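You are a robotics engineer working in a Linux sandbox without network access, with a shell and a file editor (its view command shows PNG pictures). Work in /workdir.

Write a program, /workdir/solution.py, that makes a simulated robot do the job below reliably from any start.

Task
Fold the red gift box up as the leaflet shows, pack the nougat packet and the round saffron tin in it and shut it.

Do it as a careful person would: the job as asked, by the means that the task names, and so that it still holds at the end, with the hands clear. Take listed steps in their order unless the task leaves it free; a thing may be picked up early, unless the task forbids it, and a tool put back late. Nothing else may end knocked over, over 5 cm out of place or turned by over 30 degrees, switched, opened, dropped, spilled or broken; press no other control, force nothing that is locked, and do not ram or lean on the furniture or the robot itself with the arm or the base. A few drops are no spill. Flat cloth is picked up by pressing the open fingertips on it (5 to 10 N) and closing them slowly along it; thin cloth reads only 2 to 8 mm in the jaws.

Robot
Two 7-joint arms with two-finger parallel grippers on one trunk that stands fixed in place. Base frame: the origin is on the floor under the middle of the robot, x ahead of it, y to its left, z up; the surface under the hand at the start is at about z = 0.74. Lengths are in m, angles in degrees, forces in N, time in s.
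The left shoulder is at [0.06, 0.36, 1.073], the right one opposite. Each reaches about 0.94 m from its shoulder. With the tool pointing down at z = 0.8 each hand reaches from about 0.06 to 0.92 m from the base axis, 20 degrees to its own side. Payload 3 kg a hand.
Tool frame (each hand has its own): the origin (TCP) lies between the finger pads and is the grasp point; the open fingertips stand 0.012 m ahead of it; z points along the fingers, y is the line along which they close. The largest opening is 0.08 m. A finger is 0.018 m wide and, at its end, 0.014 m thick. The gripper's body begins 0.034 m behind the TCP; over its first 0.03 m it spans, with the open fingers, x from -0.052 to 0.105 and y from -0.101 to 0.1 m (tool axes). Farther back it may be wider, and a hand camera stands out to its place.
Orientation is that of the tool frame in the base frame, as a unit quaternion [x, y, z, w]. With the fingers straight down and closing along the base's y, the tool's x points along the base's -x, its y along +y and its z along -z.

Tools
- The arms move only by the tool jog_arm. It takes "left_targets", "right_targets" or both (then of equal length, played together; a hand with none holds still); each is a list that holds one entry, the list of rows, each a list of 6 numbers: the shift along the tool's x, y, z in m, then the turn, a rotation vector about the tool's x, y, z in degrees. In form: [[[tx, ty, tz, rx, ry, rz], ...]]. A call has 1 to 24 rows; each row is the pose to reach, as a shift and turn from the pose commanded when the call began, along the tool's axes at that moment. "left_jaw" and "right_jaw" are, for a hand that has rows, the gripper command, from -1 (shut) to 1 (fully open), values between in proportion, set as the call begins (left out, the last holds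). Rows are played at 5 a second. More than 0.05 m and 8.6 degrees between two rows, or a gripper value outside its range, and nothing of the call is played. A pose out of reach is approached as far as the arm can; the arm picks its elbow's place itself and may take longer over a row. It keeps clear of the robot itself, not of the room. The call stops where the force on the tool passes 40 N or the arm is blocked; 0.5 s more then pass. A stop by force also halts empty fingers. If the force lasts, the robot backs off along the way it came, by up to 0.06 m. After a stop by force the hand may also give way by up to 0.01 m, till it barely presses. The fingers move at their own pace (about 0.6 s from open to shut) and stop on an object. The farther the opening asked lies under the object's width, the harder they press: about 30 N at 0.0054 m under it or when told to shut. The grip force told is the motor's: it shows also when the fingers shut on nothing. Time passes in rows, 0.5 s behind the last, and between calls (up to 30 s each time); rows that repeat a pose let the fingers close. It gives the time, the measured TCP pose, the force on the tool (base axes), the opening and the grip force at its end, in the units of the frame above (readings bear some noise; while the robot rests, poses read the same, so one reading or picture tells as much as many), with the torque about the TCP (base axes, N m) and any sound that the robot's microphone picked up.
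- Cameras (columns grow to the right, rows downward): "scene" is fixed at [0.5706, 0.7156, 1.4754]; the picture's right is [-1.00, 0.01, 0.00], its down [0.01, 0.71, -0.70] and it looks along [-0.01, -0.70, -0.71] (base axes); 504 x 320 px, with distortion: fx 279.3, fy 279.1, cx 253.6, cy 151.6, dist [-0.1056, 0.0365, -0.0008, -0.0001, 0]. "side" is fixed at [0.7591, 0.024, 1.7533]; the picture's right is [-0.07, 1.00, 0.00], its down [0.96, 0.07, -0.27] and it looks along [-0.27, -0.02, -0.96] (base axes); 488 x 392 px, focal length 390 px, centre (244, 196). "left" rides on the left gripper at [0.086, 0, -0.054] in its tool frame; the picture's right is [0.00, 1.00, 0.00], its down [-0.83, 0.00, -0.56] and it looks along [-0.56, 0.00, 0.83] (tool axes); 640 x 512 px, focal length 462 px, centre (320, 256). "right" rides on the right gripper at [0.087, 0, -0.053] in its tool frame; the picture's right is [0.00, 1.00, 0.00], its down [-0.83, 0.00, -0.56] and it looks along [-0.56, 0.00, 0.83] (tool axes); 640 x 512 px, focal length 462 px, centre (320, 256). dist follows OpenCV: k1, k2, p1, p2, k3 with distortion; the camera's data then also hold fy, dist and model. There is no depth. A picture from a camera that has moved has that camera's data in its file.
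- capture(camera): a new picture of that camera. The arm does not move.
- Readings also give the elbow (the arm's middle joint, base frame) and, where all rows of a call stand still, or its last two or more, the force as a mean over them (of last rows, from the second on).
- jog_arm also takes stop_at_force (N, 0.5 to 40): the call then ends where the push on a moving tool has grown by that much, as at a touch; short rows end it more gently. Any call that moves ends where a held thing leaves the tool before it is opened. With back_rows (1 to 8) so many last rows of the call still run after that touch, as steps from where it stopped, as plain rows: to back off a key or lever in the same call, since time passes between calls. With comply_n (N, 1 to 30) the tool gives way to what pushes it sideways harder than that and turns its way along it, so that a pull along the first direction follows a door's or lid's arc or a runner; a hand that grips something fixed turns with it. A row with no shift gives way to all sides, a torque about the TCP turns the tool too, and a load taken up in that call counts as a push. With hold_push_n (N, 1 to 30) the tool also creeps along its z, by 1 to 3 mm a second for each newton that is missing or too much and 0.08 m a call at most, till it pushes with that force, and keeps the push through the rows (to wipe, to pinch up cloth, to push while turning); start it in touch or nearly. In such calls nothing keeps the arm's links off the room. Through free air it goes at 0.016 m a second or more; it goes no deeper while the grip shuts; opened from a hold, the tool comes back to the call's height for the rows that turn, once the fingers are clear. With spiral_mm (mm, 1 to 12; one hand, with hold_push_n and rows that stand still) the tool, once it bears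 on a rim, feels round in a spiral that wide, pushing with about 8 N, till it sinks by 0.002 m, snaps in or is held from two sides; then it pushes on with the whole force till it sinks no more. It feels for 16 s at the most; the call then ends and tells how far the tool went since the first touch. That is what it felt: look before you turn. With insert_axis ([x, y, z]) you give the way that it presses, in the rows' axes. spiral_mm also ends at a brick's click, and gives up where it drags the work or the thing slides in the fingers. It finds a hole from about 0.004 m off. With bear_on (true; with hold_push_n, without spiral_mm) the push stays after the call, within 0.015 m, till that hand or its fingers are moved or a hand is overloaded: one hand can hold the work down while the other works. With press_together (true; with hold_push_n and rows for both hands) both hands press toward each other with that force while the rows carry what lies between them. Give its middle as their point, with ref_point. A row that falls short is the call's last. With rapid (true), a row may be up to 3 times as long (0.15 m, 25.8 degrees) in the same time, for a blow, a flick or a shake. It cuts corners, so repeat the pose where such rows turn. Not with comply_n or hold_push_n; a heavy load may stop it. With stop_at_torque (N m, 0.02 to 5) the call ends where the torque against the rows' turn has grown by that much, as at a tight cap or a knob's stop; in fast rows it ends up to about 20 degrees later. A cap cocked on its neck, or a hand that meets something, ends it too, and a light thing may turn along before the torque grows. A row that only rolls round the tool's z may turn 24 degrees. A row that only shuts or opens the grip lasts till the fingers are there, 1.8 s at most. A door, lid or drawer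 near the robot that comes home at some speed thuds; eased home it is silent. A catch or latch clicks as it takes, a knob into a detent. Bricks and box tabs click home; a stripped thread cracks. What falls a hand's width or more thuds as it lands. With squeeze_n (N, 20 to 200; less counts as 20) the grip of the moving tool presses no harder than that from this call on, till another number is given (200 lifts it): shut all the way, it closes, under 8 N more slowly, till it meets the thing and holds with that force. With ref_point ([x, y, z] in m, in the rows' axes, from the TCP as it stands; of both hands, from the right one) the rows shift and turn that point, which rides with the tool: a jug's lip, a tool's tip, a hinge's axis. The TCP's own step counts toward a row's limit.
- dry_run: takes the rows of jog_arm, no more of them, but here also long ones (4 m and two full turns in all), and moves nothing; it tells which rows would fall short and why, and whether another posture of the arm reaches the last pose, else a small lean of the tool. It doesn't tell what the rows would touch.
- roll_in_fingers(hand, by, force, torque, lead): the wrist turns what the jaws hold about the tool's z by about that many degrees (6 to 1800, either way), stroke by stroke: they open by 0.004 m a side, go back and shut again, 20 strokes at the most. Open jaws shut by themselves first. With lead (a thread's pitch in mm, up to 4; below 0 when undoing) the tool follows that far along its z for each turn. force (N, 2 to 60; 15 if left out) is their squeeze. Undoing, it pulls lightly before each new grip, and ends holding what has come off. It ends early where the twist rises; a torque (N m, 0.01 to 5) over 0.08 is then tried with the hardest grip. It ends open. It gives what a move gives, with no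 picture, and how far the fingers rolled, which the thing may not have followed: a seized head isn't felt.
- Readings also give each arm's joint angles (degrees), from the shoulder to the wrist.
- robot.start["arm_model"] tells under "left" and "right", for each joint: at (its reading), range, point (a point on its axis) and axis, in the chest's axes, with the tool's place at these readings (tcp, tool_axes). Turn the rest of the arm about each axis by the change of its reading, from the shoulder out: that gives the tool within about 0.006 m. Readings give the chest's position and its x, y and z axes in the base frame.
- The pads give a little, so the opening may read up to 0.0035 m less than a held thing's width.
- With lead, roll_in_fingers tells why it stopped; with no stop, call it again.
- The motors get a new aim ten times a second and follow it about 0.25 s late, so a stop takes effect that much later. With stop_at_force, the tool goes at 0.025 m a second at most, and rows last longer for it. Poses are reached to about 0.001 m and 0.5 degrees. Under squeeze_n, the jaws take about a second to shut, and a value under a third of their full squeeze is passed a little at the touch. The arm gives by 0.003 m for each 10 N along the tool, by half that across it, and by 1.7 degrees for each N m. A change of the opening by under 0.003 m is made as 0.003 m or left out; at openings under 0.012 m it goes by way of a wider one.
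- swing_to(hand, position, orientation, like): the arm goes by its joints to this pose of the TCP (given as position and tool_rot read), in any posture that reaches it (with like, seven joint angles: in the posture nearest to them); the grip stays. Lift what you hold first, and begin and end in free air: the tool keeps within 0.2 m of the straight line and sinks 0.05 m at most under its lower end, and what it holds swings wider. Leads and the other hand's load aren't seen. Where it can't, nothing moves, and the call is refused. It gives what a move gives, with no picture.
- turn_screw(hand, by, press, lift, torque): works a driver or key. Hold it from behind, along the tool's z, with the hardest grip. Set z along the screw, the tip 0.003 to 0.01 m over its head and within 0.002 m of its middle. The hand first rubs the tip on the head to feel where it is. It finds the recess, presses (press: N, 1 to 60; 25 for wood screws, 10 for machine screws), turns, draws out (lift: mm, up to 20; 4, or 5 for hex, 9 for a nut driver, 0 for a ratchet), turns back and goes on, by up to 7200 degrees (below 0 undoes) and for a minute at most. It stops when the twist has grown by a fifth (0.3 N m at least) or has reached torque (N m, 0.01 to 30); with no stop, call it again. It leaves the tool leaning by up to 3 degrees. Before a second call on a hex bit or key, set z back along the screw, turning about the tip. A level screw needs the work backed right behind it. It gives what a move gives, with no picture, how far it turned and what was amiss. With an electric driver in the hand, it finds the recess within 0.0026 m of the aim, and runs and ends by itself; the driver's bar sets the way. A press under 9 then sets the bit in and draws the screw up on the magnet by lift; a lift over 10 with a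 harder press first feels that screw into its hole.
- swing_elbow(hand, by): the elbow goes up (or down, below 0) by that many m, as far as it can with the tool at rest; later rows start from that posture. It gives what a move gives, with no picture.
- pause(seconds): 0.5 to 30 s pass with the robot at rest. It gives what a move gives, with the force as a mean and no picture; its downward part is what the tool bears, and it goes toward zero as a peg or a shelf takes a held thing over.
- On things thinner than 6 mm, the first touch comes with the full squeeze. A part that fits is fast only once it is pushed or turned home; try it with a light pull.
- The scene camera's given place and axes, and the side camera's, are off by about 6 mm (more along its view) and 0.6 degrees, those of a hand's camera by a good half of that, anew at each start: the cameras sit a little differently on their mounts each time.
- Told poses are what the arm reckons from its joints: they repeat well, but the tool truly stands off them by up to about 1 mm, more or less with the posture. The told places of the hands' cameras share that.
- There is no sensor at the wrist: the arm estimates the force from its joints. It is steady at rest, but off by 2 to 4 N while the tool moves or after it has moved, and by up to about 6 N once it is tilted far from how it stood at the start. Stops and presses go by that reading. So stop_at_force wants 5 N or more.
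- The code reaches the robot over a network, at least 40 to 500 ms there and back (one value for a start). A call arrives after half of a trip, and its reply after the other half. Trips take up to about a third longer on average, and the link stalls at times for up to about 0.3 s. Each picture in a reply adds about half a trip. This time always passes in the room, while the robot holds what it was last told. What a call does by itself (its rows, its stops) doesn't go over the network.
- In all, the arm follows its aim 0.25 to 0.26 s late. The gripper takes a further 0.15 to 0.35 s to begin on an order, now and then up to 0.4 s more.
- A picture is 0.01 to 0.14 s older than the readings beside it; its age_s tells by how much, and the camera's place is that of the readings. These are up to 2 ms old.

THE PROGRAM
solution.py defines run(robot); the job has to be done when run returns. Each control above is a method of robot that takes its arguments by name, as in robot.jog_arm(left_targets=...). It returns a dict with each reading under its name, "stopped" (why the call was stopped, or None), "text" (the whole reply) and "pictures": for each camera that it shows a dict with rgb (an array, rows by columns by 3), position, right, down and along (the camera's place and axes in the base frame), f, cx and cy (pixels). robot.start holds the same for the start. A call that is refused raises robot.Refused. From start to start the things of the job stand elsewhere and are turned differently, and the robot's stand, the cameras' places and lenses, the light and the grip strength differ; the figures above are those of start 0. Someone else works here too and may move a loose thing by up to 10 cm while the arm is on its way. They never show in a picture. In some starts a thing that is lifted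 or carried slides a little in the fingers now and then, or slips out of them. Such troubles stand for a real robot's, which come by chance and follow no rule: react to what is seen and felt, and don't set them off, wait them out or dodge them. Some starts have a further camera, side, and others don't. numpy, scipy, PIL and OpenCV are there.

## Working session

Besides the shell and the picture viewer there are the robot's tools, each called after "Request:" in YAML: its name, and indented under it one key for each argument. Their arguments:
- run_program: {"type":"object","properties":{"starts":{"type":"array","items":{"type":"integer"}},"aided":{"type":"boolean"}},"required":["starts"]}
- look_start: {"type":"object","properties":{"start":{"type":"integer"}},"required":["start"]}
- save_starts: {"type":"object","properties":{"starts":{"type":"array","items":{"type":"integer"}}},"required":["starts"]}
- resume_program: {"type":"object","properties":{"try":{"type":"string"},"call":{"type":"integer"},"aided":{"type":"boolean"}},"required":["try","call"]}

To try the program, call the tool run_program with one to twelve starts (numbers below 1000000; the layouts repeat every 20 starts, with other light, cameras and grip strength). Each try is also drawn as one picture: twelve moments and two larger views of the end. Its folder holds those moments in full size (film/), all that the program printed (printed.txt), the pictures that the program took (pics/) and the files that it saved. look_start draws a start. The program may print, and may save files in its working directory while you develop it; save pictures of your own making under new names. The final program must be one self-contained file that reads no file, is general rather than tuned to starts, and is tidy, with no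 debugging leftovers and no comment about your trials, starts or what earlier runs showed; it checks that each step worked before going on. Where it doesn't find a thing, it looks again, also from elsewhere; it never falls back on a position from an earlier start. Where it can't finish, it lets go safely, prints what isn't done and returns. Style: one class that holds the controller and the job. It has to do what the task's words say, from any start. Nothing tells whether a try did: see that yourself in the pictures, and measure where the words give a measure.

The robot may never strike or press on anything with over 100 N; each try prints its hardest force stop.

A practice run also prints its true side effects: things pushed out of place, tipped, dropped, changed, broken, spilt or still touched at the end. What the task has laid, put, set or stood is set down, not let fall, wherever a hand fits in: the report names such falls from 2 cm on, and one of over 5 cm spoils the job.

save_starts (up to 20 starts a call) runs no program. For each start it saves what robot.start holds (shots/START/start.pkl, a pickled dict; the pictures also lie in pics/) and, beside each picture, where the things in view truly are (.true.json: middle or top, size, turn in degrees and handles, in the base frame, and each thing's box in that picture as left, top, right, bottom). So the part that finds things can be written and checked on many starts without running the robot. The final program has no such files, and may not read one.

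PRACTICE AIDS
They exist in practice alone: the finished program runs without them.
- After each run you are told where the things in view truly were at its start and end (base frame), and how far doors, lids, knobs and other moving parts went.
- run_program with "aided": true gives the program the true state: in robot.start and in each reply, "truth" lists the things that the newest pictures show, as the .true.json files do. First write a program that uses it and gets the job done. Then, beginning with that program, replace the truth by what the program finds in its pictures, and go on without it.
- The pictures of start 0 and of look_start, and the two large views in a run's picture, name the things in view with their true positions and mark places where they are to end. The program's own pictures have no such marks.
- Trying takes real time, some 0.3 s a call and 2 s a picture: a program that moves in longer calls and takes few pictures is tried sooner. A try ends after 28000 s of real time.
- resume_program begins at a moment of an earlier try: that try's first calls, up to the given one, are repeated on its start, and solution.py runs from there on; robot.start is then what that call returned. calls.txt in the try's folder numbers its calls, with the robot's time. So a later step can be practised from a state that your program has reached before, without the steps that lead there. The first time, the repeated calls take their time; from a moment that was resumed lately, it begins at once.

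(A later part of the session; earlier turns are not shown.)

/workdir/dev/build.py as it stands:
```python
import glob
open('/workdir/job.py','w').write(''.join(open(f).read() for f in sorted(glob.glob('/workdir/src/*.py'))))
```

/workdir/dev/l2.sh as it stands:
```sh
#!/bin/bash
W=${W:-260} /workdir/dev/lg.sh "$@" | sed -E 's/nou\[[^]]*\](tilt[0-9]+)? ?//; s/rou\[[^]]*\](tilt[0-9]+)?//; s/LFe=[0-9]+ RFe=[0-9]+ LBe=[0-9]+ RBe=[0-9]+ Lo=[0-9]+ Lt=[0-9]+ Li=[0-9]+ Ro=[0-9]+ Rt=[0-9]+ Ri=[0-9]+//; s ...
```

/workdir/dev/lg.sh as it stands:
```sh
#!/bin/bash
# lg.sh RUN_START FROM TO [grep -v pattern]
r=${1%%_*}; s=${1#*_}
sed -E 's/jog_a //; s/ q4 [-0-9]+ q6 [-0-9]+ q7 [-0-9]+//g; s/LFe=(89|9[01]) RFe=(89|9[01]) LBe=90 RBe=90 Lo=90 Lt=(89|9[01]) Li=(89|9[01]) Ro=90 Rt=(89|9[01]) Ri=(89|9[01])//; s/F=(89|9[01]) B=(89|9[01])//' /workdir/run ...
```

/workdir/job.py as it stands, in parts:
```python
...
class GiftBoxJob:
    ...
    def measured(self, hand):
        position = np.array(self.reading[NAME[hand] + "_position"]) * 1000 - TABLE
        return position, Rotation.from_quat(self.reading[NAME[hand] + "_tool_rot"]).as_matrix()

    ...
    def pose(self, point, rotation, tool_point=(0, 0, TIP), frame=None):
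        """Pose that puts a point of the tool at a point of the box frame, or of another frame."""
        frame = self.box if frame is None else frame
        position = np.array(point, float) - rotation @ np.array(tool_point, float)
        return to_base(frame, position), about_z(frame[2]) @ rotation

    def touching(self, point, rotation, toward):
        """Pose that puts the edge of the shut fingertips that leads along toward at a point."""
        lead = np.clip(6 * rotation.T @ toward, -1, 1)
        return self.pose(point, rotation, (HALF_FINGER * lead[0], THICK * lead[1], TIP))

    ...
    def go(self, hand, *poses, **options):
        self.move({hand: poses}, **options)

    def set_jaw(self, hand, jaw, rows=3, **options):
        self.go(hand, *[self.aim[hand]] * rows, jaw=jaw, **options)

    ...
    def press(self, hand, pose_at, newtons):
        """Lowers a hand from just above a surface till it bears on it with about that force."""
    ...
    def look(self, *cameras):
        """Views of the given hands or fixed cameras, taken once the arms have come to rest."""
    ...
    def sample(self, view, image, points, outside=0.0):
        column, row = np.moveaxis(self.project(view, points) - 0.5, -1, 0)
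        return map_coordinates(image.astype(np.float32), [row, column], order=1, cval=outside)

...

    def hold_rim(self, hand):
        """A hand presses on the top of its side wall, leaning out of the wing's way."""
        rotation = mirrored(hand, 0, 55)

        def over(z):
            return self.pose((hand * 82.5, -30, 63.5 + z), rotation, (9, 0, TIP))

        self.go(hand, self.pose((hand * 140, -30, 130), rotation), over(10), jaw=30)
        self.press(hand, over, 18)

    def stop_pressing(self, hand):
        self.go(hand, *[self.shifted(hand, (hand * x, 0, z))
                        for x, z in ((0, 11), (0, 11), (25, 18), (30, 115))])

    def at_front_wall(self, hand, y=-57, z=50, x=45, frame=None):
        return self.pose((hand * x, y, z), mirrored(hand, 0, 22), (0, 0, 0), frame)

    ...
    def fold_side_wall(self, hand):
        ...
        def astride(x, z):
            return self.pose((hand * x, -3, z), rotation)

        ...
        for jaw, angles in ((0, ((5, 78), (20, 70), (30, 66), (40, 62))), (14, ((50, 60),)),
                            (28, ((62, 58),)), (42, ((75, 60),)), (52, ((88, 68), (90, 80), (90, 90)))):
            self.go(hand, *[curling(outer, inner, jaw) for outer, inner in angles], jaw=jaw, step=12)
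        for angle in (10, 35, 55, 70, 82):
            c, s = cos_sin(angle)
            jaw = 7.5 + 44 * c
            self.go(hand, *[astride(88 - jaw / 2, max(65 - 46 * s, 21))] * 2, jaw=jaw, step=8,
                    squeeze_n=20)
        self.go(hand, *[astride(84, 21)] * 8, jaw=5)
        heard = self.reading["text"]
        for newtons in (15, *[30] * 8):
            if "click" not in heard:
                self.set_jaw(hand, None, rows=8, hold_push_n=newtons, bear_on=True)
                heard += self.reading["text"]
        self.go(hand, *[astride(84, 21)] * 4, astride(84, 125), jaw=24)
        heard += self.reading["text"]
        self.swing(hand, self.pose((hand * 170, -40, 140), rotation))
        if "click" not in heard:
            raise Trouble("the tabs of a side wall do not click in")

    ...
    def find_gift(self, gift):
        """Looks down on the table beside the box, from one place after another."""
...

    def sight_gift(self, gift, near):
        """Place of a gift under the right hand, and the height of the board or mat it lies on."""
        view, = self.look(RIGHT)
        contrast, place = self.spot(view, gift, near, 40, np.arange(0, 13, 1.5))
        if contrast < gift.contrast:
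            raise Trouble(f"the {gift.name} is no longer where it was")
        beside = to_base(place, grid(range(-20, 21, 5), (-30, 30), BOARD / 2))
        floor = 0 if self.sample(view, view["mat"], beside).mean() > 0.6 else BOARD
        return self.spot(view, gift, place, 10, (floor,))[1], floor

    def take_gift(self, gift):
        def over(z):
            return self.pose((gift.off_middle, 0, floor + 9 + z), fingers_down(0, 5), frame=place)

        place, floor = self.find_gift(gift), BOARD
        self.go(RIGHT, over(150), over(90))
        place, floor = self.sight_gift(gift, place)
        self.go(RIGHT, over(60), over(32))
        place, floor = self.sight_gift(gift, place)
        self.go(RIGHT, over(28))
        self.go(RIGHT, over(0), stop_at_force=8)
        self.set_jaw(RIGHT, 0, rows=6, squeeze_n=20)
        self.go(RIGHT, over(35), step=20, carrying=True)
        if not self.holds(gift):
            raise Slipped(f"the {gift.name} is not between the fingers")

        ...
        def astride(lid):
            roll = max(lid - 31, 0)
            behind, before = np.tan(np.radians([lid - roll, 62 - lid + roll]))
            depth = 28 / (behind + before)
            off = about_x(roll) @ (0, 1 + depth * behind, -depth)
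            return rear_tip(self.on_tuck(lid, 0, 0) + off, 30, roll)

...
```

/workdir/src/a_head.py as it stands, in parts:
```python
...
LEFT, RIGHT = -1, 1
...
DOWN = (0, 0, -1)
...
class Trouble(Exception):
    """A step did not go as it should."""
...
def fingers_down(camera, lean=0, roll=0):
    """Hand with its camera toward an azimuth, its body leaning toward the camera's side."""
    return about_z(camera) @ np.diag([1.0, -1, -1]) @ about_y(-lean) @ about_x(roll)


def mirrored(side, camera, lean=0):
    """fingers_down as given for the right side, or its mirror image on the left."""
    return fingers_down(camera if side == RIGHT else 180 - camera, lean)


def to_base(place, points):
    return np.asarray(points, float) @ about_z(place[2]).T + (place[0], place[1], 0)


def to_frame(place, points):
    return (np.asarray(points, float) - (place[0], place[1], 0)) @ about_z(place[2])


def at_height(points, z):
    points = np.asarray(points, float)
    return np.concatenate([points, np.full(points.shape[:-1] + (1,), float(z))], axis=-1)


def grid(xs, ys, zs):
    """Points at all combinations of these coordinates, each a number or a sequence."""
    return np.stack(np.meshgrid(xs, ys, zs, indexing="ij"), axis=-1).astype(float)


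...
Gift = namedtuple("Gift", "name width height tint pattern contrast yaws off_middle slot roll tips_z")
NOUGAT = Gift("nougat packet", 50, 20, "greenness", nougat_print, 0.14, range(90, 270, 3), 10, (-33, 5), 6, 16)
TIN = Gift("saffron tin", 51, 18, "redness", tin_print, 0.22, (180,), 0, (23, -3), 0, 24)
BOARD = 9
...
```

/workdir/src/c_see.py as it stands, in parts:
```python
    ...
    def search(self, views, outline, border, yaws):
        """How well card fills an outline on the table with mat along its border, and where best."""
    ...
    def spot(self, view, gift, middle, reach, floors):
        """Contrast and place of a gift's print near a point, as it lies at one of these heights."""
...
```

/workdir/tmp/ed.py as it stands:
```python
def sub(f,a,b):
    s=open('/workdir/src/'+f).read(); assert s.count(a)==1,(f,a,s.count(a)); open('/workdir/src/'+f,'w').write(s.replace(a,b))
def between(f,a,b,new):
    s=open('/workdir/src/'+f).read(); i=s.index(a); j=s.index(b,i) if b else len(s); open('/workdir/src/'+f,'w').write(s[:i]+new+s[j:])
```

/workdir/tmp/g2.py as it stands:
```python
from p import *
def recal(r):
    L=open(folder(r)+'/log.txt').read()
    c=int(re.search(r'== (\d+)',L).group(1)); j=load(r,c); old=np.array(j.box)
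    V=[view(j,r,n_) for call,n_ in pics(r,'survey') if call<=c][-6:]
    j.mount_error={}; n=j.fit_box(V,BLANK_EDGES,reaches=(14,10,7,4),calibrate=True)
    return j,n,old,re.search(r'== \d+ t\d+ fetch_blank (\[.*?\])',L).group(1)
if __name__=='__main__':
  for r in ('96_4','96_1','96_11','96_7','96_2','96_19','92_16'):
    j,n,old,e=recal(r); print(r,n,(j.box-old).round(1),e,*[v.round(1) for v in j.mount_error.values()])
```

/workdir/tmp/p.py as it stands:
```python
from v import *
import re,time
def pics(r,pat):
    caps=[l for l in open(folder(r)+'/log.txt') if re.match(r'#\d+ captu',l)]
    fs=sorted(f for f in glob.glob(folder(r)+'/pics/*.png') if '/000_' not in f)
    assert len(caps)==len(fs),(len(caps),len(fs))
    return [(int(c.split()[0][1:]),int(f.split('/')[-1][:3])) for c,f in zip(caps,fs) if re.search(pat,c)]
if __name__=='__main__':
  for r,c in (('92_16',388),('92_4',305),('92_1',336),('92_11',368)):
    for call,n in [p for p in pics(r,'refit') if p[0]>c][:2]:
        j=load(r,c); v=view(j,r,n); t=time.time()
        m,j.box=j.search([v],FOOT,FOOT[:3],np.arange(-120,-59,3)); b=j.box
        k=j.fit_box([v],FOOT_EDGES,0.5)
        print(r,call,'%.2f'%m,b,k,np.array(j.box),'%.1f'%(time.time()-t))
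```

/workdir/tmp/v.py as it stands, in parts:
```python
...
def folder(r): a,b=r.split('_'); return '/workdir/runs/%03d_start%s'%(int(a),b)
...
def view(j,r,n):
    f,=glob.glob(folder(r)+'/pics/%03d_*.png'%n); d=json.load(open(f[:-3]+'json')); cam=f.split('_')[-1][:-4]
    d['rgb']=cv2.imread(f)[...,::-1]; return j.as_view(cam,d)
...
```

```bash
cd /workdir; cat > tmp/g5.py <<'E'
from g2 import *
for r in ('96_4','96_1','96_11','96_7','96_19','92_16'):
    j,*_=recal(r); L=open(folder(r)+'/log.txt').read()
    for call,n in pics(r,'packed'):
        v=view(j,r,n); o=[]
        for g in (NOUGAT,TIN):
            c,p=j.spot(v,g,(488,214),80,np.arange(CARD,13,1.5)); o.append('%s %.2f %s'%(g.name[:3],c,to_frame((488,214,-90),at_height(p[:2],0))[:2].round()))
        print(r,call,*o)
E
python tmp/g5.py; dev/l2.sh 96_2 380 421
```

```text
96_4 398 nou 0.27 [-26.   2.] saf 0.11 [  3. -29.]
96_4 422 nou 0.27 [-25.   2.] saf 0.69 [26.  5.]
96_1 369 nou 0.35 [-27.   4.] saf 0.11 [  1. -29.]
96_1 392 nou 0.35 [-27.   4.] saf 0.22 [29. -5.]
96_1 414 nou 0.35 [-27.   4.] saf 0.22 [29. -5.]
96_11 406 nou 0.08 [-15. -44.] saf 0.13 [  5. -27.]
96_11 424 nou 0.08 [-32. -43.] saf 0.13 [  5. -26.]
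96_11 447 nou 0.26 [-30.  -1.] saf 0.10 [-30.  13.]
96_11 470 nou 0.26 [-30.  -1.] saf 0.70 [21. -2.]
96_7 326 nou 0.21 [-28.  -3.] saf 0.10 [  1. -26.]
96_7 349 nou 0.21 [-28.  -2.] saf 0.63 [23. -1.]
96_19 347 nou 0.03 [-13. -46.] saf 0.14 [  6. -26.]
96_19 370 nou 0.30 [-30.  -5.] saf 0.11 [  1. -27.]
96_19 396 nou 0.30 [-30.  -5.] saf 0.61 [23. -3.]
92_16 407 nou 0.30 [-27.   7.] saf 0.12 [ -1. -30.]
92_16 430 nou 0.30 [-27.   8.] saf 0.57 [25. -5.]
#380 feel_edge:659 r p[231 -20 14] F[-1 -1 0] w0
#381 feel_edge:659 r p[230 -19 14] F[-1 -1 0] w0
#382 feel_edge:659 r p[230 -19 14] F[-1 -1 0] w0
#383 feel_edge:659 r p[228 -19 14] F[-2 -1 0] w0
#384 feel_edge:659 r p[227 -19 14] F[-2 0 0] w0
#385 feel_edge:659 r p[227 -19 13] F[-2 0 0] w0
#386 feel_edge:659 r p[225 -19 14] F[-1 0 0] w0
#387 feel_edge:659 r p[225 -19 14] F[0 -1 0] w0
#388 feel_edge:659 r p[224 -19 13] F[2 0 0] w0
#389 feel_edge:659 r p[224 -19 14] F[3 0 1] w0 felt -2.4 low 0.9 [-2 +1 +0] F=9
#390 lift_edge:689 r p[210 -18 51] F[6 -1 3] w0 [-4 +1 +0] F=90 B=88 LFe=90 RFe=100 LBe=90 RBe=90 Lo=90 Lt=94 Li=86 Rt=13 Ri=23
#391 lift_edge:691 r p[231 -20 13] F[-1 -1 0] w0 [-2 +1 +0] F=90 B=88 LFe=90 RFe=100 LBe=90 RBe=90 Lo=90 Lt=94 Li=86 Ri=8
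#392 lift_edge:694 r p[224 -20 14] F[-1 -2 0] w0
#393 lift_edge:696 r p[175 -20 66] F[1 -1 0] w0 [-3 +1 +0] F=90 B=88 LFe=90 RFe=100 LBe=90 RBe=90 Lo=90 Lt=94 Li=86 Rt=13 Ri=66
#394 pause bare:430 [-3 +1 +0] F=90 B=88 LFe=90 RFe=100 LBe=90 RBe=90 Lo=90 Lt=94 Li=86 Rt=12 Ri=67
#395 bare:430 right [-2 +1 +0] F=90 B=88 LFe=90 RFe=100 LBe=90 RBe=90 Lo=90 Lt=94 Li=86 Rt=12 Ri=67 shows card 0.00 mat 0.88 edge 0.14
#396 fold_side_wall:879 r p[140 -2 101] F[0 -1 -1] w0 [-2 +1 +0] F=90 B=88 
#397 fold_side_wall:879 r p[134 -2 108] F[0 -2 -1] w14 [-2 +1 +0] F=90 B=88 
#398 fold_side_wall:879 r p[122 -2 112] F[0 -2 -1] w28 [-2 +1 +0] F=90 B=88 
#399 fold_side_wall:879 r p[104 -3 109] F[-1 0 0] w42 [-2 +1 +0] F=90 B=88 
#400 fold_side_wall:879 r p[78 -3 79] F[-1 -1 1] w52 [-2 +1 +0] F=90 B=88 
#401 fold_side_wall:883 r p[63 -3 69] F[-1 0 1] w52 [-2 +1 +0] F=90 B=88 
#402 fold_side_wall:883 r p[66 -2 51] F[-1 0 0] w43 [-2 +1 +0] F=90 B=88 
#403 fold_side_wall:883 r p[72 -2 39] F[-2 0 0] w33 [-2 +1 +0] F=90 B=88 
#404 fold_side_wall:883 r p[77 -3 34] F[-5 0 0] w23 [-1 +1 +0] F=90 B=88 
#405 fold_side_wall:883 r p[80 -3 33] F[-6 -2 1] w14 [+0 +0 +0] F=90 B=88 
#406 fold_side_wall:885 r p[83 -3 33] F[-7 -1 -1] w6 [+1 +0 +0] F=90 B=88 
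#407 fold_side_wall:889 r p[82 -2 32] F[-4 -4 15] w6 [+0 +0 +0] F=90 B=88 
#408 fold_side_wall:889 r p[82 -2 32] F[2 -11 31] w6
#409 fold_side_wall:889 r p[82 -2 32] F[2 -11 30] w6
#410 fold_side_wall:889 r p[82 -2 32] F[2 -11 30] w6
#411 fold_side_wall:889 r p[82 -2 32] F[2 -11 30] w6
#412 fold_side_wall:889 r p[82 -2 32] F[1 -10 29] w6
#413 fold_side_wall:889 r p[82 -2 32] F[2 -11 30] w6
#414 fold_side_wall:889 r p[82 -2 32] F[1 -10 29] w6
#415 fold_side_wall:889 r p[82 -2 32] F[2 -11 30] w6
#416 fold_side_wall:891 r p[85 -2 120] F[-1 -1 -2] w24 [-1 +1 +0] F=90 B=88 
#417 swing swing:258 r p[170 -40 153] F[-1 -1 0] w24 [-2 +1 +0] F=90 B=88 TROUBLE fold_right_wall the tabs of a side wall do not click in
#418 clear_hands:1160 l p[-48 -56 50] F[-2 0 1] w32
#419 rise:293 l p[-48 -56 250] F[-3 -1 0] w32
#420 clear_hands:1160 r p[170 -40 153] F[-2 -1 0] w54
#421 rise:293 r p[170 -40 250] F[0 -1 -1] w54
```

```bash
cd /workdir; W=300 dev/lg.sh 96_2 395 417 | sed -E 's/(LFe|LBe)=90 //g; s/fold_side_wall//' | cut -c1-140; W=300 dev/lg.sh 96_7 270 300 | sed -E 's/(LFe|LBe)=90 //g; s/fold_side_wall//' | cut -c1-140 | tail -26; python - <<'E'
import json,glob
print(open('/workdir/runs/096_start2/printed.txt').read()[-600:])
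E
```

```text
#395 bare:430 right [-2 +1 +0] F=90 B=88 RFe=100 RBe=90 Lo=90 Lt=94 Li=86 Rt=12 Ri=67 shows card 0.00 mat 0.88 edge 0.14
#396 :879 r p[140 -2 101] F[0 -1 -1] w0 [-2 +1 +0] F=90 B=88 RFe=100 RBe=90 Lo=90 Lt=94 Li=86 Ro=33 Rt=10 Ri=60
#397 :879 r p[134 -2 108] F[0 -2 -1] w14 [-2 +1 +0] F=90 B=88 RFe=100 RBe=90 Lo=90 Lt=94 Li=86 Ro=41 Rt=10 Ri=62
#398 :879 r p[122 -2 112] F[0 -2 -1] w28 [-2 +1 +0] F=90 B=88 RFe=100 RBe=90 Lo=90 Lt=94 Li=86 Ro=51 Rt=10 Ri=62
#399 :879 r p[104 -3 109] F[-1 0 0] w42 [-2 +1 +0] F=90 B=88 RFe=100 RBe=90 Lo=90 Lt=94 Li=86 Ro=64 Rt=11 Ri=66
#400 :879 r p[78 -3 79] F[-1 -1 1] w52 [-2 +1 +0] F=90 B=88 RFe=100 RBe=90 Lo=90 Lt=94 Li=86 Ro=78 Rt=12 Ri=92
#401 :883 r p[63 -3 69] F[-1 0 1] w52 [-2 +1 +0] F=90 B=88 RFe=100 RBe=90 Lo=90 Lt=94 Li=86 Ro=90 Rt=11 Ri=95
#402 :883 r p[66 -2 51] F[-1 0 0] w43 [-2 +1 +0] F=90 B=88 RFe=95 RBe=90 Lo=90 Lt=94 Li=86 Ro=87 Rt=11 Ri=120
#403 :883 r p[72 -2 39] F[-2 0 0] w33 [-2 +1 +0] F=90 B=88 RFe=90 RBe=90 Lo=90 Lt=94 Li=86 Ro=90 Rt=10 Ri=139
#404 :883 r p[77 -3 34] F[-5 0 0] w23 [-1 +1 +0] F=90 B=88 RFe=90 RBe=90 Lo=90 Lt=94 Li=86 Ro=90 Rt=24 Ri=138
#405 :883 r p[80 -3 33] F[-6 -2 1] w14 [+0 +0 +0] F=90 B=88 RFe=90 RBe=90 Lo=90 Lt=94 Li=86 Ro=90 Rt=39 Ri=133
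#406 :885 r p[83 -3 33] F[-7 -1 -1] w6 [+1 +0 +0] F=90 B=88 RFe=90 RBe=90 Lo=90 Lt=94 Li=86 Ro=90 Rt=52 Ri=128
#407 :889 r p[82 -2 32] F[-4 -4 15] w6 [+0 +0 +0] F=90 B=88 RFe=90 RBe=90 Lo=90 Lt=94 Li=86 Ro=90 Rt=58 Ri=122
#408 :889 r p[82 -2 32] F[2 -11 31] w6
#409 :889 r p[82 -2 32] F[2 -11 30] w6
#410 :889 r p[82 -2 32] F[2 -11 30] w6
#411 :889 r p[82 -2 32] F[2 -11 30] w6
#412 :889 r p[82 -2 32] F[1 -10 29] w6
#413 :889 r p[82 -2 32] F[2 -11 30] w6
#414 :889 r p[82 -2 32] F[1 -10 29] w6
#415 :889 r p[82 -2 32] F[2 -11 30] w6
#416 :891 r p[85 -2 120] F[-1 -1 -2] w24 [-1 +1 +0] F=90 B=88 RFe=89 RBe=90 Lo=90 Lt=94 Li=86 Ro=52 Rt=34 Ri=77
#417 swing swing:258 r p[170 -40 153] F[-1 -1 0] w24 [-2 +1 +0] F=90 B=88 RFe=89 RBe=90 Lo=90 Lt=94 Li=86 Ro=52 Rt=34 Ri=77 TROUBLE fold_rig
#275 feel_edge:659 r p[225 -20 13] F[2 1 2] w0
#276 feel_edge:659 r p[225 -20 13] F[4 1 3] w0
#277 feel_edge:659 r p[225 -19 13] F[4 1 2] w0 [-1 -0 -0] F=90 B=87 lid=8 RFe=99 RBe=88 Lo=90 Lt=89 Li=91 Lw=5
#278 feel_edge:659 r p[224 -19 13] F[6 0 3] w0 felt -3.1 low 0.6 [-1 -0 -0] F=9
#279 lift_edge:689 r p[210 -19 50] F[8 2 4] w0 [-2 -0 -0] F=90 B=87 lid=8 RFe=99 RBe=88 Lo=90 Lt=89 Li=91 Rt=12 Ri=25 Lw=5
#280 lift_edge:691 r p[231 -20 14] F[0 -1 0] w0 [-2 -1 -0] F=90 B=87 lid=8 RFe=99 RBe=88 Lo=90 Lt=89 Li=91 Ri=9 Lw=5
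#281 lift_edge:694 r p[224 -19 13] F[1 1 0] w0 [-2 -0 -0] F=90 B=87 lid=8 RFe=99 RBe=88 Lo=90 Lt=89 Li=91 Ri=8 Lw=5
#282 lift_edge:696 r p[174 -21 67] F[1 0 1] w0 [-2 -0 -0] F=90 B=87 lid=8 RFe=99 RBe=88 Lo=90 Lt=89 Li=91 Rt=13 Ri=66 Lw=5
#283 pause bare:430 [-2 -0 -0] F=90 B=87 lid=8 RFe=99 RBe=88 Lo=90 Lt=89 Li=91 Rt=12 Ri=67 Lw=5
#284 bare:430 right shows card 0.00 mat 1.00 edge 0.00
#285 :879 r p[142 -3 102] F[1 1 0] w0 [-2 -0 -0] F=90 B=87 lid=8 RFe=99 RBe=88 Lo=90 Lt=89 Li=91 Ro=32 Rt=9 Ri=60 Lw=5
#286 :879 r p[134 -3 108] F[1 2 2] w14 [-2 -0 -0] F=90 B=87 lid=8 RFe=99 RBe=88 Lo=90 Lt=89 Li=91 Ro=41 Rt=10 Ri=62 Lw=5
#287 :879 r p[122 -3 112] F[2 2 1] w28 [-2 -0 -0] F=90 B=87 lid=8 RFe=99 RBe=88 Lo=90 Lt=89 Li=91 Ro=51 Rt=10 Ri=63 Lw=5
#288 :879 r p[106 -3 110] F[1 1 2] w42 [-2 -0 -0] F=90 B=87 lid=8 RFe=99 RBe=88 Lo=90 Lt=89 Li=91 Ro=63 Rt=10 Ri=66 Lw=5
#289 :879 r p[79 -3 80] F[1 -1 1] w52 [-3 +0 +1] F=90 B=87 lid=8 RFe=99 RBe=88 Lo=90 Lt=89 Li=91 Ro=76 Rt=11 Ri=92 Lw=5
#290 :883 r p[64 -3 69] F[1 -1 3] w52 [-3 +0 +1] F=90 B=87 lid=8 RFe=99 RBe=89 Lo=90 Lt=89 Li=91 Ro=89 Rt=10 Ri=96 Lw=5
#291 :883 r p[67 -3 51] F[-1 2 4] w44 [-3 +0 +1] F=90 B=87 lid=8 RFe=98 RBe=89 Lo=90 Lt=89 Li=91 Ro=88 Rt=10 Ri=120 Lw=5
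#292 :883 r p[73 -3 40] F[-1 0 1] w33 [-2 -0 -0] F=90 B=87 lid=8 RFe=90 RBe=90 Lo=90 Lt=89 Li=91 Ro=90 Rt=10 Ri=140 Lw=5
#293 :883 r p[77 -4 34] F[-3 -1 2] w23 [-1 -0 -0] F=90 B=87 lid=8 RFe=90 RBe=90 Lo=90 Lt=89 Li=91 Ro=90 Rt=24 Ri=138 Lw=5
#294 :883 r p[80 -4 33] F[-4 -2 2] w14 [-0 -0 -0] F=90 B=87 lid=8 RFe=90 RBe=90 Lo=90 Lt=89 Li=91 Ro=90 Rt=40 Ri=132 Lw=5
#295 :885 r p[82 -5 33] F[-7 -2 1] w6 [+1 -1 -0] F=90 B=87 lid=8 RFe=90 RBe=90 Lo=90 Lt=89 Li=91 Ro=90 Rt=54 Ri=125 Lw=5
#296 :889 r p[82 -4 32] F[0 -8 16] w6 [+1 -1 -0] F=90 B=87 lid=8 RFe=90 RBe=90 Lo=90 Lt=89 Li=91 Ro=90 Rt=56 Ri=124 Lw=5
#297 :889 r p[82 -3 30] F[3 -10 30] w6 >> heard: click, click [+1 -1 -0] lid=8 Lw=5
#298 :891 r p[84 -3 118] F[-1 1 0] w24 [-0 -0 -0] lid=8 Lw=5
#299 swing swing:258 r p[170 -40 152] F[-1 1 1] w24
#300 slide:641 l p[43 -79 50] F[-4 0 4] w2 r p[256 -108 152] F[-1 1 0] w24 [+99 -33 -12] lid=8 Lw=5
STOP 64 ['drag_blank:540', 'fetch_blank:576'] stopped in row 14 (left hand): the force on the tool passed its limit at 40 N (the reading
STOP 94 ['drag_blank:540', 'fetch_blank:576'] stopped in row 19 (left hand): the force on the tool passed its limit at 40 N (the reading
STOP 161 ['lift_edge:689', 'fold_front_wall:714'] stopped in row 4 (left hand): the force on the tool passed its limit at 40 N (the readings
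TROUBLE fold_right_wall the tabs of a side wall do not click in
== 421 t785 end [-2 +1 +0] F=90 B=88 LFe=90 RFe=89 LBe=90 RBe=90 Lo=90 Lt=94 Li=86 Ro=52 Rt=34 Ri=77 
```

```bash
cd /workdir; python - <<'E'
import glob,re
for f in sorted(glob.glob('runs/0[6-9]*/log.txt')):
    L=open(f).read(); parts=re.split(r'\n(?=#)',L)
    st='';seq=[]
    for p in parts:
        m=re.findall(r'\n      (\[.*)',p)
        h=p.split('\n')[0]
        if 'fold_side_wall' in h and re.search(r' w[4-9] ',h):
            F=re.search(r'p\[(.*?)\] F\[(.*?)\]',h); seq.append((F.group(1).split(),F.group(2).split(),'click' in p,m[-1] if m else st))
        elif seq:
            s='R' if float(seq[0][0][0])>0 else 'L'
            pre=[q for q in seq if not q[2]]
            pre=pre[-1] if pre else seq[0]
            print(f[5:-8],s,len(seq),'CLICK' if any(q[2] for q in seq) or 'click' in p else 'none ',' '.join(pre[0]),'F',' '.join(pre[1]),'|',' '.join(re.findall(r'\[.*?\]|\b(?:F|B|lid|%s[oti]|%s[FB]e)=\S+'%(s,s),pre[3])[:9])); seq=[]
        if m: st=m[-1]
E
```

```text
077_start4 L 1 none  -84 -3 33 F 1 1 -3 | [-1 +2 +0] F=90 B=78 lid=18 LFe=90 LBe=90 Lo=90 Lt=52 Li=125
077_start4 L 2 none  -84 -2 31 F -3 -3 29 | [+0 +2 +0] F=89 B=82 lid=18 LFe=90 LBe=90 Lo=90 Lt=62 Li=117
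085_start4 L 3 CLICK -84 -2 31 F -4 -5 14 | [+1 +2 +1] F=90 B=88 lid=7 LFe=90 LBe=90 Lo=90 Lt=66 Li=114
086_start4 R 3 CLICK 82 -2 30 F 0 -5 15 | [-2 -1 +0] F=90 B=88 lid=6 RFe=90 RBe=90 Ro=90 Rt=56 Ri=124
088_start4 L 5 CLICK -82 -2 30 F 2 -4 28 | [-1 +0 +0] F=89 B=84 lid=9 LFe=90 LBe=90 Lo=90 Lt=86 Li=95
090_start4 R 3 CLICK 82 -3 31 F 0 -7 15 | [+1 +1 -1] F=90 B=87 lid=7 RFe=90 RBe=90 Ro=90 Rt=55 Ri=124
092_start1 L 3 CLICK -82 -3 32 F 3 -3 14 | [-2 +2 +0] F=90 B=86 LFe=90 LBe=90 Lo=90 Lt=57 Li=123
092_start1 R 3 CLICK 82 -3 32 F -1 -3 16 | [+1 +0 -0] F=90 B=87 RFe=90 RBe=90 Ro=90 Rt=55 Ri=124
092_start11 L 3 CLICK -82 -3 32 F 3 -3 15 | [-2 +3 +1] F=90 B=86 LFe=90 LBe=90 Lo=90 Lt=60 Li=119
092_start11 R 1 none  84 -4 32 F -1 0 -1 | [+2 +2 -0] F=90 B=87 RFe=90 RBe=90 Ro=90 Rt=53 Ri=126
092_start11 R 3 CLICK 82 -3 32 F 0 -5 15 | [+1 +2 -0] F=90 B=87 RFe=90 RBe=90 Ro=90 Rt=55 Ri=124
092_start16 L 3 CLICK -83 -3 33 F 5 -7 15 | [-1 -2 -0] F=90 B=86 LFe=90 LBe=90 Lo=90 Lt=64 Li=116
092_start16 R 6 CLICK 82 -3 31 F 3 -11 29 | [+0 -1 +0] F=90 B=87 RFe=90 RBe=90 Ro=90 Rt=70 Ri=110
092_start4 L 3 CLICK -83 -3 31 F 3 -3 14 | [-2 -0 +0] F=90 B=86 LFe=90 LBe=90 Lo=90 Lt=61 Li=119
092_start4 R 3 CLICK 82 -2 29 F 1 -6 15 | [+1 +2 -0] F=90 B=87 RFe=90 RBe=90 Ro=90 Rt=58 Ri=122
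096_start1 L 2 CLICK -82 -3 32 F 3 -4 16 | [-1 +2 +1] F=90 B=86 LFe=90 LBe=90 Lo=90 Lt=56 Li=124
096_start1 R 10 CLICK 82 -2 32 F 4 -7 31 | [+0 -0 -0] F=89 B=87 RFe=90 RBe=90 Ro=90 Rt=62 Ri=117
096_start11 L 3 CLICK -82 -4 32 F 2 -3 14 | [-2 +3 +1] F=90 B=86 LFe=90 LBe=90 Lo=90 Lt=59 Li=121
096_start11 R 7 CLICK 82 -2 30 F 6 -10 29 | [+0 +2 -0] F=90 B=87 RFe=90 RBe=90 Ro=90 Rt=75 Ri=105
096_start19 L 3 CLICK -82 -3 32 F 4 -5 13 | [-1 +3 +1] F=90 B=87 LFe=90 LBe=90 Lo=90 Lt=57 Li=123
096_start19 R 3 CLICK 83 -3 32 F -3 -5 16 | [+2 +1 -0] F=90 B=87 RFe=90 RBe=90 Ro=90 Rt=56 Ri=124
096_start2 L 10 CLICK -83 -3 30 F 3 -5 30 | [-0 +1 -0] F=90 B=88 LFe=90 LBe=90 Lo=90 Lt=78 Li=103
096_start2 R 10 none  82 -2 32 F 2 -11 30 | [+0 +0 +0] F=90 B=88 RFe=90 RBe=90 Ro=90 Rt=58 Ri=122
096_start4 L 3 CLICK -82 -3 32 F 5 -6 14 | [-0 +1 +0] F=90 B=87 LFe=90 LBe=90 Lo=90 Lt=56 Li=124
096_start4 R 3 CLICK 82 -3 30 F -1 -4 14 | [+1 +2 -1] F=90 B=87 RFe=90 RBe=90 Ro=90 Rt=57 Ri=123
096_start7 L 7 CLICK -83 -2 31 F -2 -5 28 | [-1 -0 +0] F=90 B=83 lid=10 LFe=90 LBe=90 Lo=90 Lt=80 Li=101
096_start7 R 3 CLICK 82 -4 32 F 0 -8 16 | [+1 -1 -0] F=90 B=87 lid=8 RFe=90 RBe=90 Ro=90 Rt=56 Ri=124
```

```bash
cd /workdir; grep -h STOP runs/09[26]*/printed.txt | cut -c1-140; W=230 dev/lg.sh 96_2 52 66 | sed -E 's/>> stopped in row ([0-9]+)[^[]*/STOP \1 /' | cut -c1-170;  W=230 dev/lg.sh 96_2 86 95 | cut -c1-330; W=330 dev/lg.sh 96_2 159 163
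```

```text
STOP 29 ['drag_blank:538', 'fetch_blank:574'] stopped in row 14 (right hand): the force on the tool passed its limit at 40 N (the readin
STOP 140 ['lift_edge:686', 'fold_front_wall:711'] stopped in row 9 (left hand): the force on the tool passed its limit at 40 N (the readings
STOP 473 ['fold_tuck:1060', 'insist:298', 'shut_box:1118'] stopped in row 10 (right hand): the force on the tool passed its limit at 44 N (t
STOP 384 ['put_gift:961', 'pack:1006'] stopped in row 1 (right hand): the force on the tool changed by as much as was asked; the 
STOP 29 ['drag_blank:540', 'fetch_blank:576'] stopped in row 4 (right hand): the force on the tool passed its limit at 40 N (the reading
STOP 134 ['lift_edge:689', 'fold_front_wall:714'] stopped in row 10 (left hand): the force on the tool passed its limit at 40 N (the reading
STOP 398 ['take_gift:943', 'pack:1005'] stopped in row 1 (right hand): the force on the tool passed its limit at 40 N (the reading
STOP 417 ['take_gift:943', 'pack:1005'] stopped in row 1 (right hand): the force on the tool changed by as much as was asked; the 
STOP 340 ['take_gift:943', 'pack:1005'] stopped in row 1 (right hand): the force on the tool changed by as much as was asked; the 
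STOP 64 ['drag_blank:540', 'fetch_blank:576'] stopped in row 14 (left hand): the force on the tool passed its limit at 40 N (the reading
STOP 94 ['drag_blank:540', 'fetch_blank:576'] stopped in row 19 (left hand): the force on the tool passed its limit at 40 N (the reading
STOP 161 ['lift_edge:689', 'fold_front_wall:714'] stopped in row 4 (left hand): the force on the tool passed its limit at 40 N (the readings
#52 hover:459 l p[-91 246 152] F[1 0 -1] w0 r p[152 -80 152] F[0 0 -1] w0 [+1 -0 +0]
#53 pause drag_blank:530
#54 drag_blank:530 left
#55 drag_blank:530 right fit 124 [463.7 225.3 1.2] [+1 -1 -0]
#56 drag_blank:534 l p[-91 245 51] F[-1 1 1] w0 r p[152 -80 52] F[-1 0 -1] w0 [+1 -1 -0]
#57 pause drag_blank:530
#58 drag_blank:530 left
#59 drag_blank:530 right fit 42 [459.4 225.2 0.6] [+6 -1 +0]
#60 drag_blank:534 l p[-92 246 18] F[-1 1 1] w0 r p[152 -80 18] F[-1 0 0] w0 [+6 -1 +0]
#61 feel_mat:287 l p[-91 246 12] F[-2 2 7] w0
#62 feel_mat:287 r p[151 -80 13] F[-2 -1 3] w0
#63 drag_blank:539 l p[-91 246 12] F[-1 2 2] w0 r p[151 -80 13] F[-1 0 0] w0
#64 drag_blank:540 l p[-47 251 12] F[-1 1 -2] w0 r p[138 -90 13] F[-1 0 0] w0 STOP 14 
#65 drag_blank:542 l p[-47 251 171] F[-1 2 -1] w0 r p[137 -91 173] F[-1 1 0] w0
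#66 pause locate_blank:470
#86 drag_blank:534 l p[-92 246 52] F[-1 0 0] w0 r p[152 -80 52] F[-2 0 0] w0 [-1 -1 -0]
#87 pause drag_blank:530
#88 drag_blank:530 left
#89 drag_blank:530 right fit 46 [457.7 227.1 -7.3] [+5 -2 +0]
#90 drag_blank:534 l p[-91 246 18] F[-1 1 0] w0 r p[152 -79 19] F[-2 0 1] w0 [+5 -2 +0]
#91 feel_mat:287 l p[-92 246 12] F[-1 1 2] w0
#92 feel_mat:287 r p[151 -80 13] F[-3 -1 5] w0
#93 drag_blank:539 l p[-92 246 12] F[-1 1 0] w0 r p[151 -80 13] F[-1 1 1] w0
#94 drag_blank:540 l p[-27 257 12] F[-3 0 0] w0 r p[128 -99 13] F[0 0 1] w0 >> stopped in row 19 (left hand): the force on the tool passed its limit at 40 N (the readings are from after the stop); the commanded pose is now the mea
#95 drag_blank:542 l p[-27 257 171] F[-1 0 -1] w0 r p[127 -98 173] F[-1 0 -1] w0
#159 feel_edge:659 r p[27 -129 13] F[-1 -3 0] w0
#160 feel_edge:659 r p[27 -129 13] F[-1 -6 1] w0 felt -1.2 low 0.9 [+1 -1 +0]
#161 lift_edge:689 r p[27 -128 13] F[-1 0 0] w0 >> stopped in row 4 (left hand): the force on the tool passed its limit at 40 N (the readings are from after the stop); the commanded pose is now the measured one [+0 +2 +0]
#162 lift_edge:689 l p[1 40 16] F[-6 3 26] w60
#163 lift_edge:700 r p[27 -141 78] F[-1 0 -1] w0
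```

```bash
cd /workdir; cat > tmp/e1.py <<'E'
from ed import *
between('e_hold.py','    def hold_rim','    def stop_pressing','''    def hold_rim(self, hand):
        """A hand presses on the top of its side wall, leaning out of the wing's way."""
        rotation = mirrored(hand, 0, 55)

        def over(z):
            return self.touching((hand * x, -30, 63.5 + z), rotation, DOWN)

        self.go(hand, self.pose((hand * 140, -30, 130), rotation), jaw=30)
        for x in (82.5, 79, 85.5):
            self.go(hand, over(10))
            self.press(hand, over, 18)
            if self.measured(hand)[0][2] > over(-2.5)[0][2]:
                return
        raise Trouble("the hand finds no hold on a side wall")

''')
between('g_sides.py','        self.go(hand, *[astride(84, 21)] * 8, jaw=5)','        self.go(hand, *[astride(84, 21)] * 4','''        heard = ""
        for jaw in (7, 5, 8, 6):
            if "click" not in heard:
                self.go(hand, *[astride(84, 21)] * 8, jaw=jaw)
                heard += self.reading["text"]
            for newtons in (15, 30, 30, 30):
                if "click" not in heard:
                    self.set_jaw(hand, None, rows=8, hold_push_n=newtons, bear_on=True)
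                    heard += self.reading["text"]
''')
sub('a_head.py','10, (-33, 5), 6, 16)','10, (-31, 5), 6, 16)')
sub('a_head.py','tin_print, 0.22, (180,), 0, (23, -3), 0, 24)','tin_print, 0.18, (180,), 0, (29, -3), -3, 25.5)')
between('h_pack.py','    def sight_gift','        self.go(RIGHT, over(28))','''    def sight_gift(self, gift, near, floors):
        """Place of a gift under the right hand, with the view that shows it."""
        view, = self.look(RIGHT)
        contrast, place = self.spot(view, gift, near, 40, floors)
        if contrast < gift.contrast:
            raise Trouble(f"the {gift.name} is no longer where it was")
        return place, view

    def take_gift(self, gift):
        def over(z):
            return self.pose((gift.off_middle, 0, floor + 9 + z), fingers_down(0, 5), frame=place)

        place, floor = self.find_gift(gift), BOARD
        self.go(RIGHT, over(150), over(90))
        place, view = self.sight_gift(gift, place, np.arange(0, 13, 1.5))
        beside = to_base(place, grid(range(-20, 21, 5), (-36, 36), BOARD / 2))
        floor = 0 if self.sample(view, view["mat"], beside).mean() > 0.6 else BOARD
        self.go(RIGHT, over(60), over(32))
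        place, _ = self.sight_gift(gift, place, floor + np.array([-1, 0, 1]))
''')
E
python tmp/e1.py; python dev/build.py; cat solution.py; sed -n '/def take_gift/,/def holds/p' job.py
```

```text
import sys; sys.path.insert(0,"/workdir")
from dev.h import *
def run(robot):
    Dev(robot).whole()
    def take_gift(self, gift):
        def over(z):
            return self.pose((gift.off_middle, 0, floor + 9 + z), fingers_down(0, 5), frame=place)

        place, floor = self.find_gift(gift), BOARD
        self.go(RIGHT, over(150), over(90))
        place, view = self.sight_gift(gift, place, np.arange(0, 13, 1.5))
        beside = to_base(place, grid(range(-20, 21, 5), (-36, 36), BOARD / 2))
        floor = 0 if self.sample(view, view["mat"], beside).mean() > 0.6 else BOARD
        self.go(RIGHT, over(60), over(32))
        place, _ = self.sight_gift(gift, place, floor + np.array([-1, 0, 1]))
        self.go(RIGHT, over(28))
        self.go(RIGHT, over(0), stop_at_force=8)
        self.set_jaw(RIGHT, 0, rows=6, squeeze_n=20)
        self.go(RIGHT, over(35), step=20, carrying=True)
        if not self.holds(gift):
            raise Slipped(f"the {gift.name} is not between the fingers")

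    def holds(self, gift):
```

```bash
cd /workdir; cat > tmp/e1.py <<'E'
from ed import *
sub('h_pack.py','''        floor = 0 if self.sample(view, view["mat"], beside).mean() > 0.6 else BOARD
''','''        floor = BOARD * (1 - self.sample(view, view["mat"], beside).mean())
''')
sub('h_pack.py','floor + np.array([-1, 0, 1]))','floor + np.arange(-3, 4, 1.5))')
E
python tmp/e1.py; python dev/build.py
```

```text
(no output)
```

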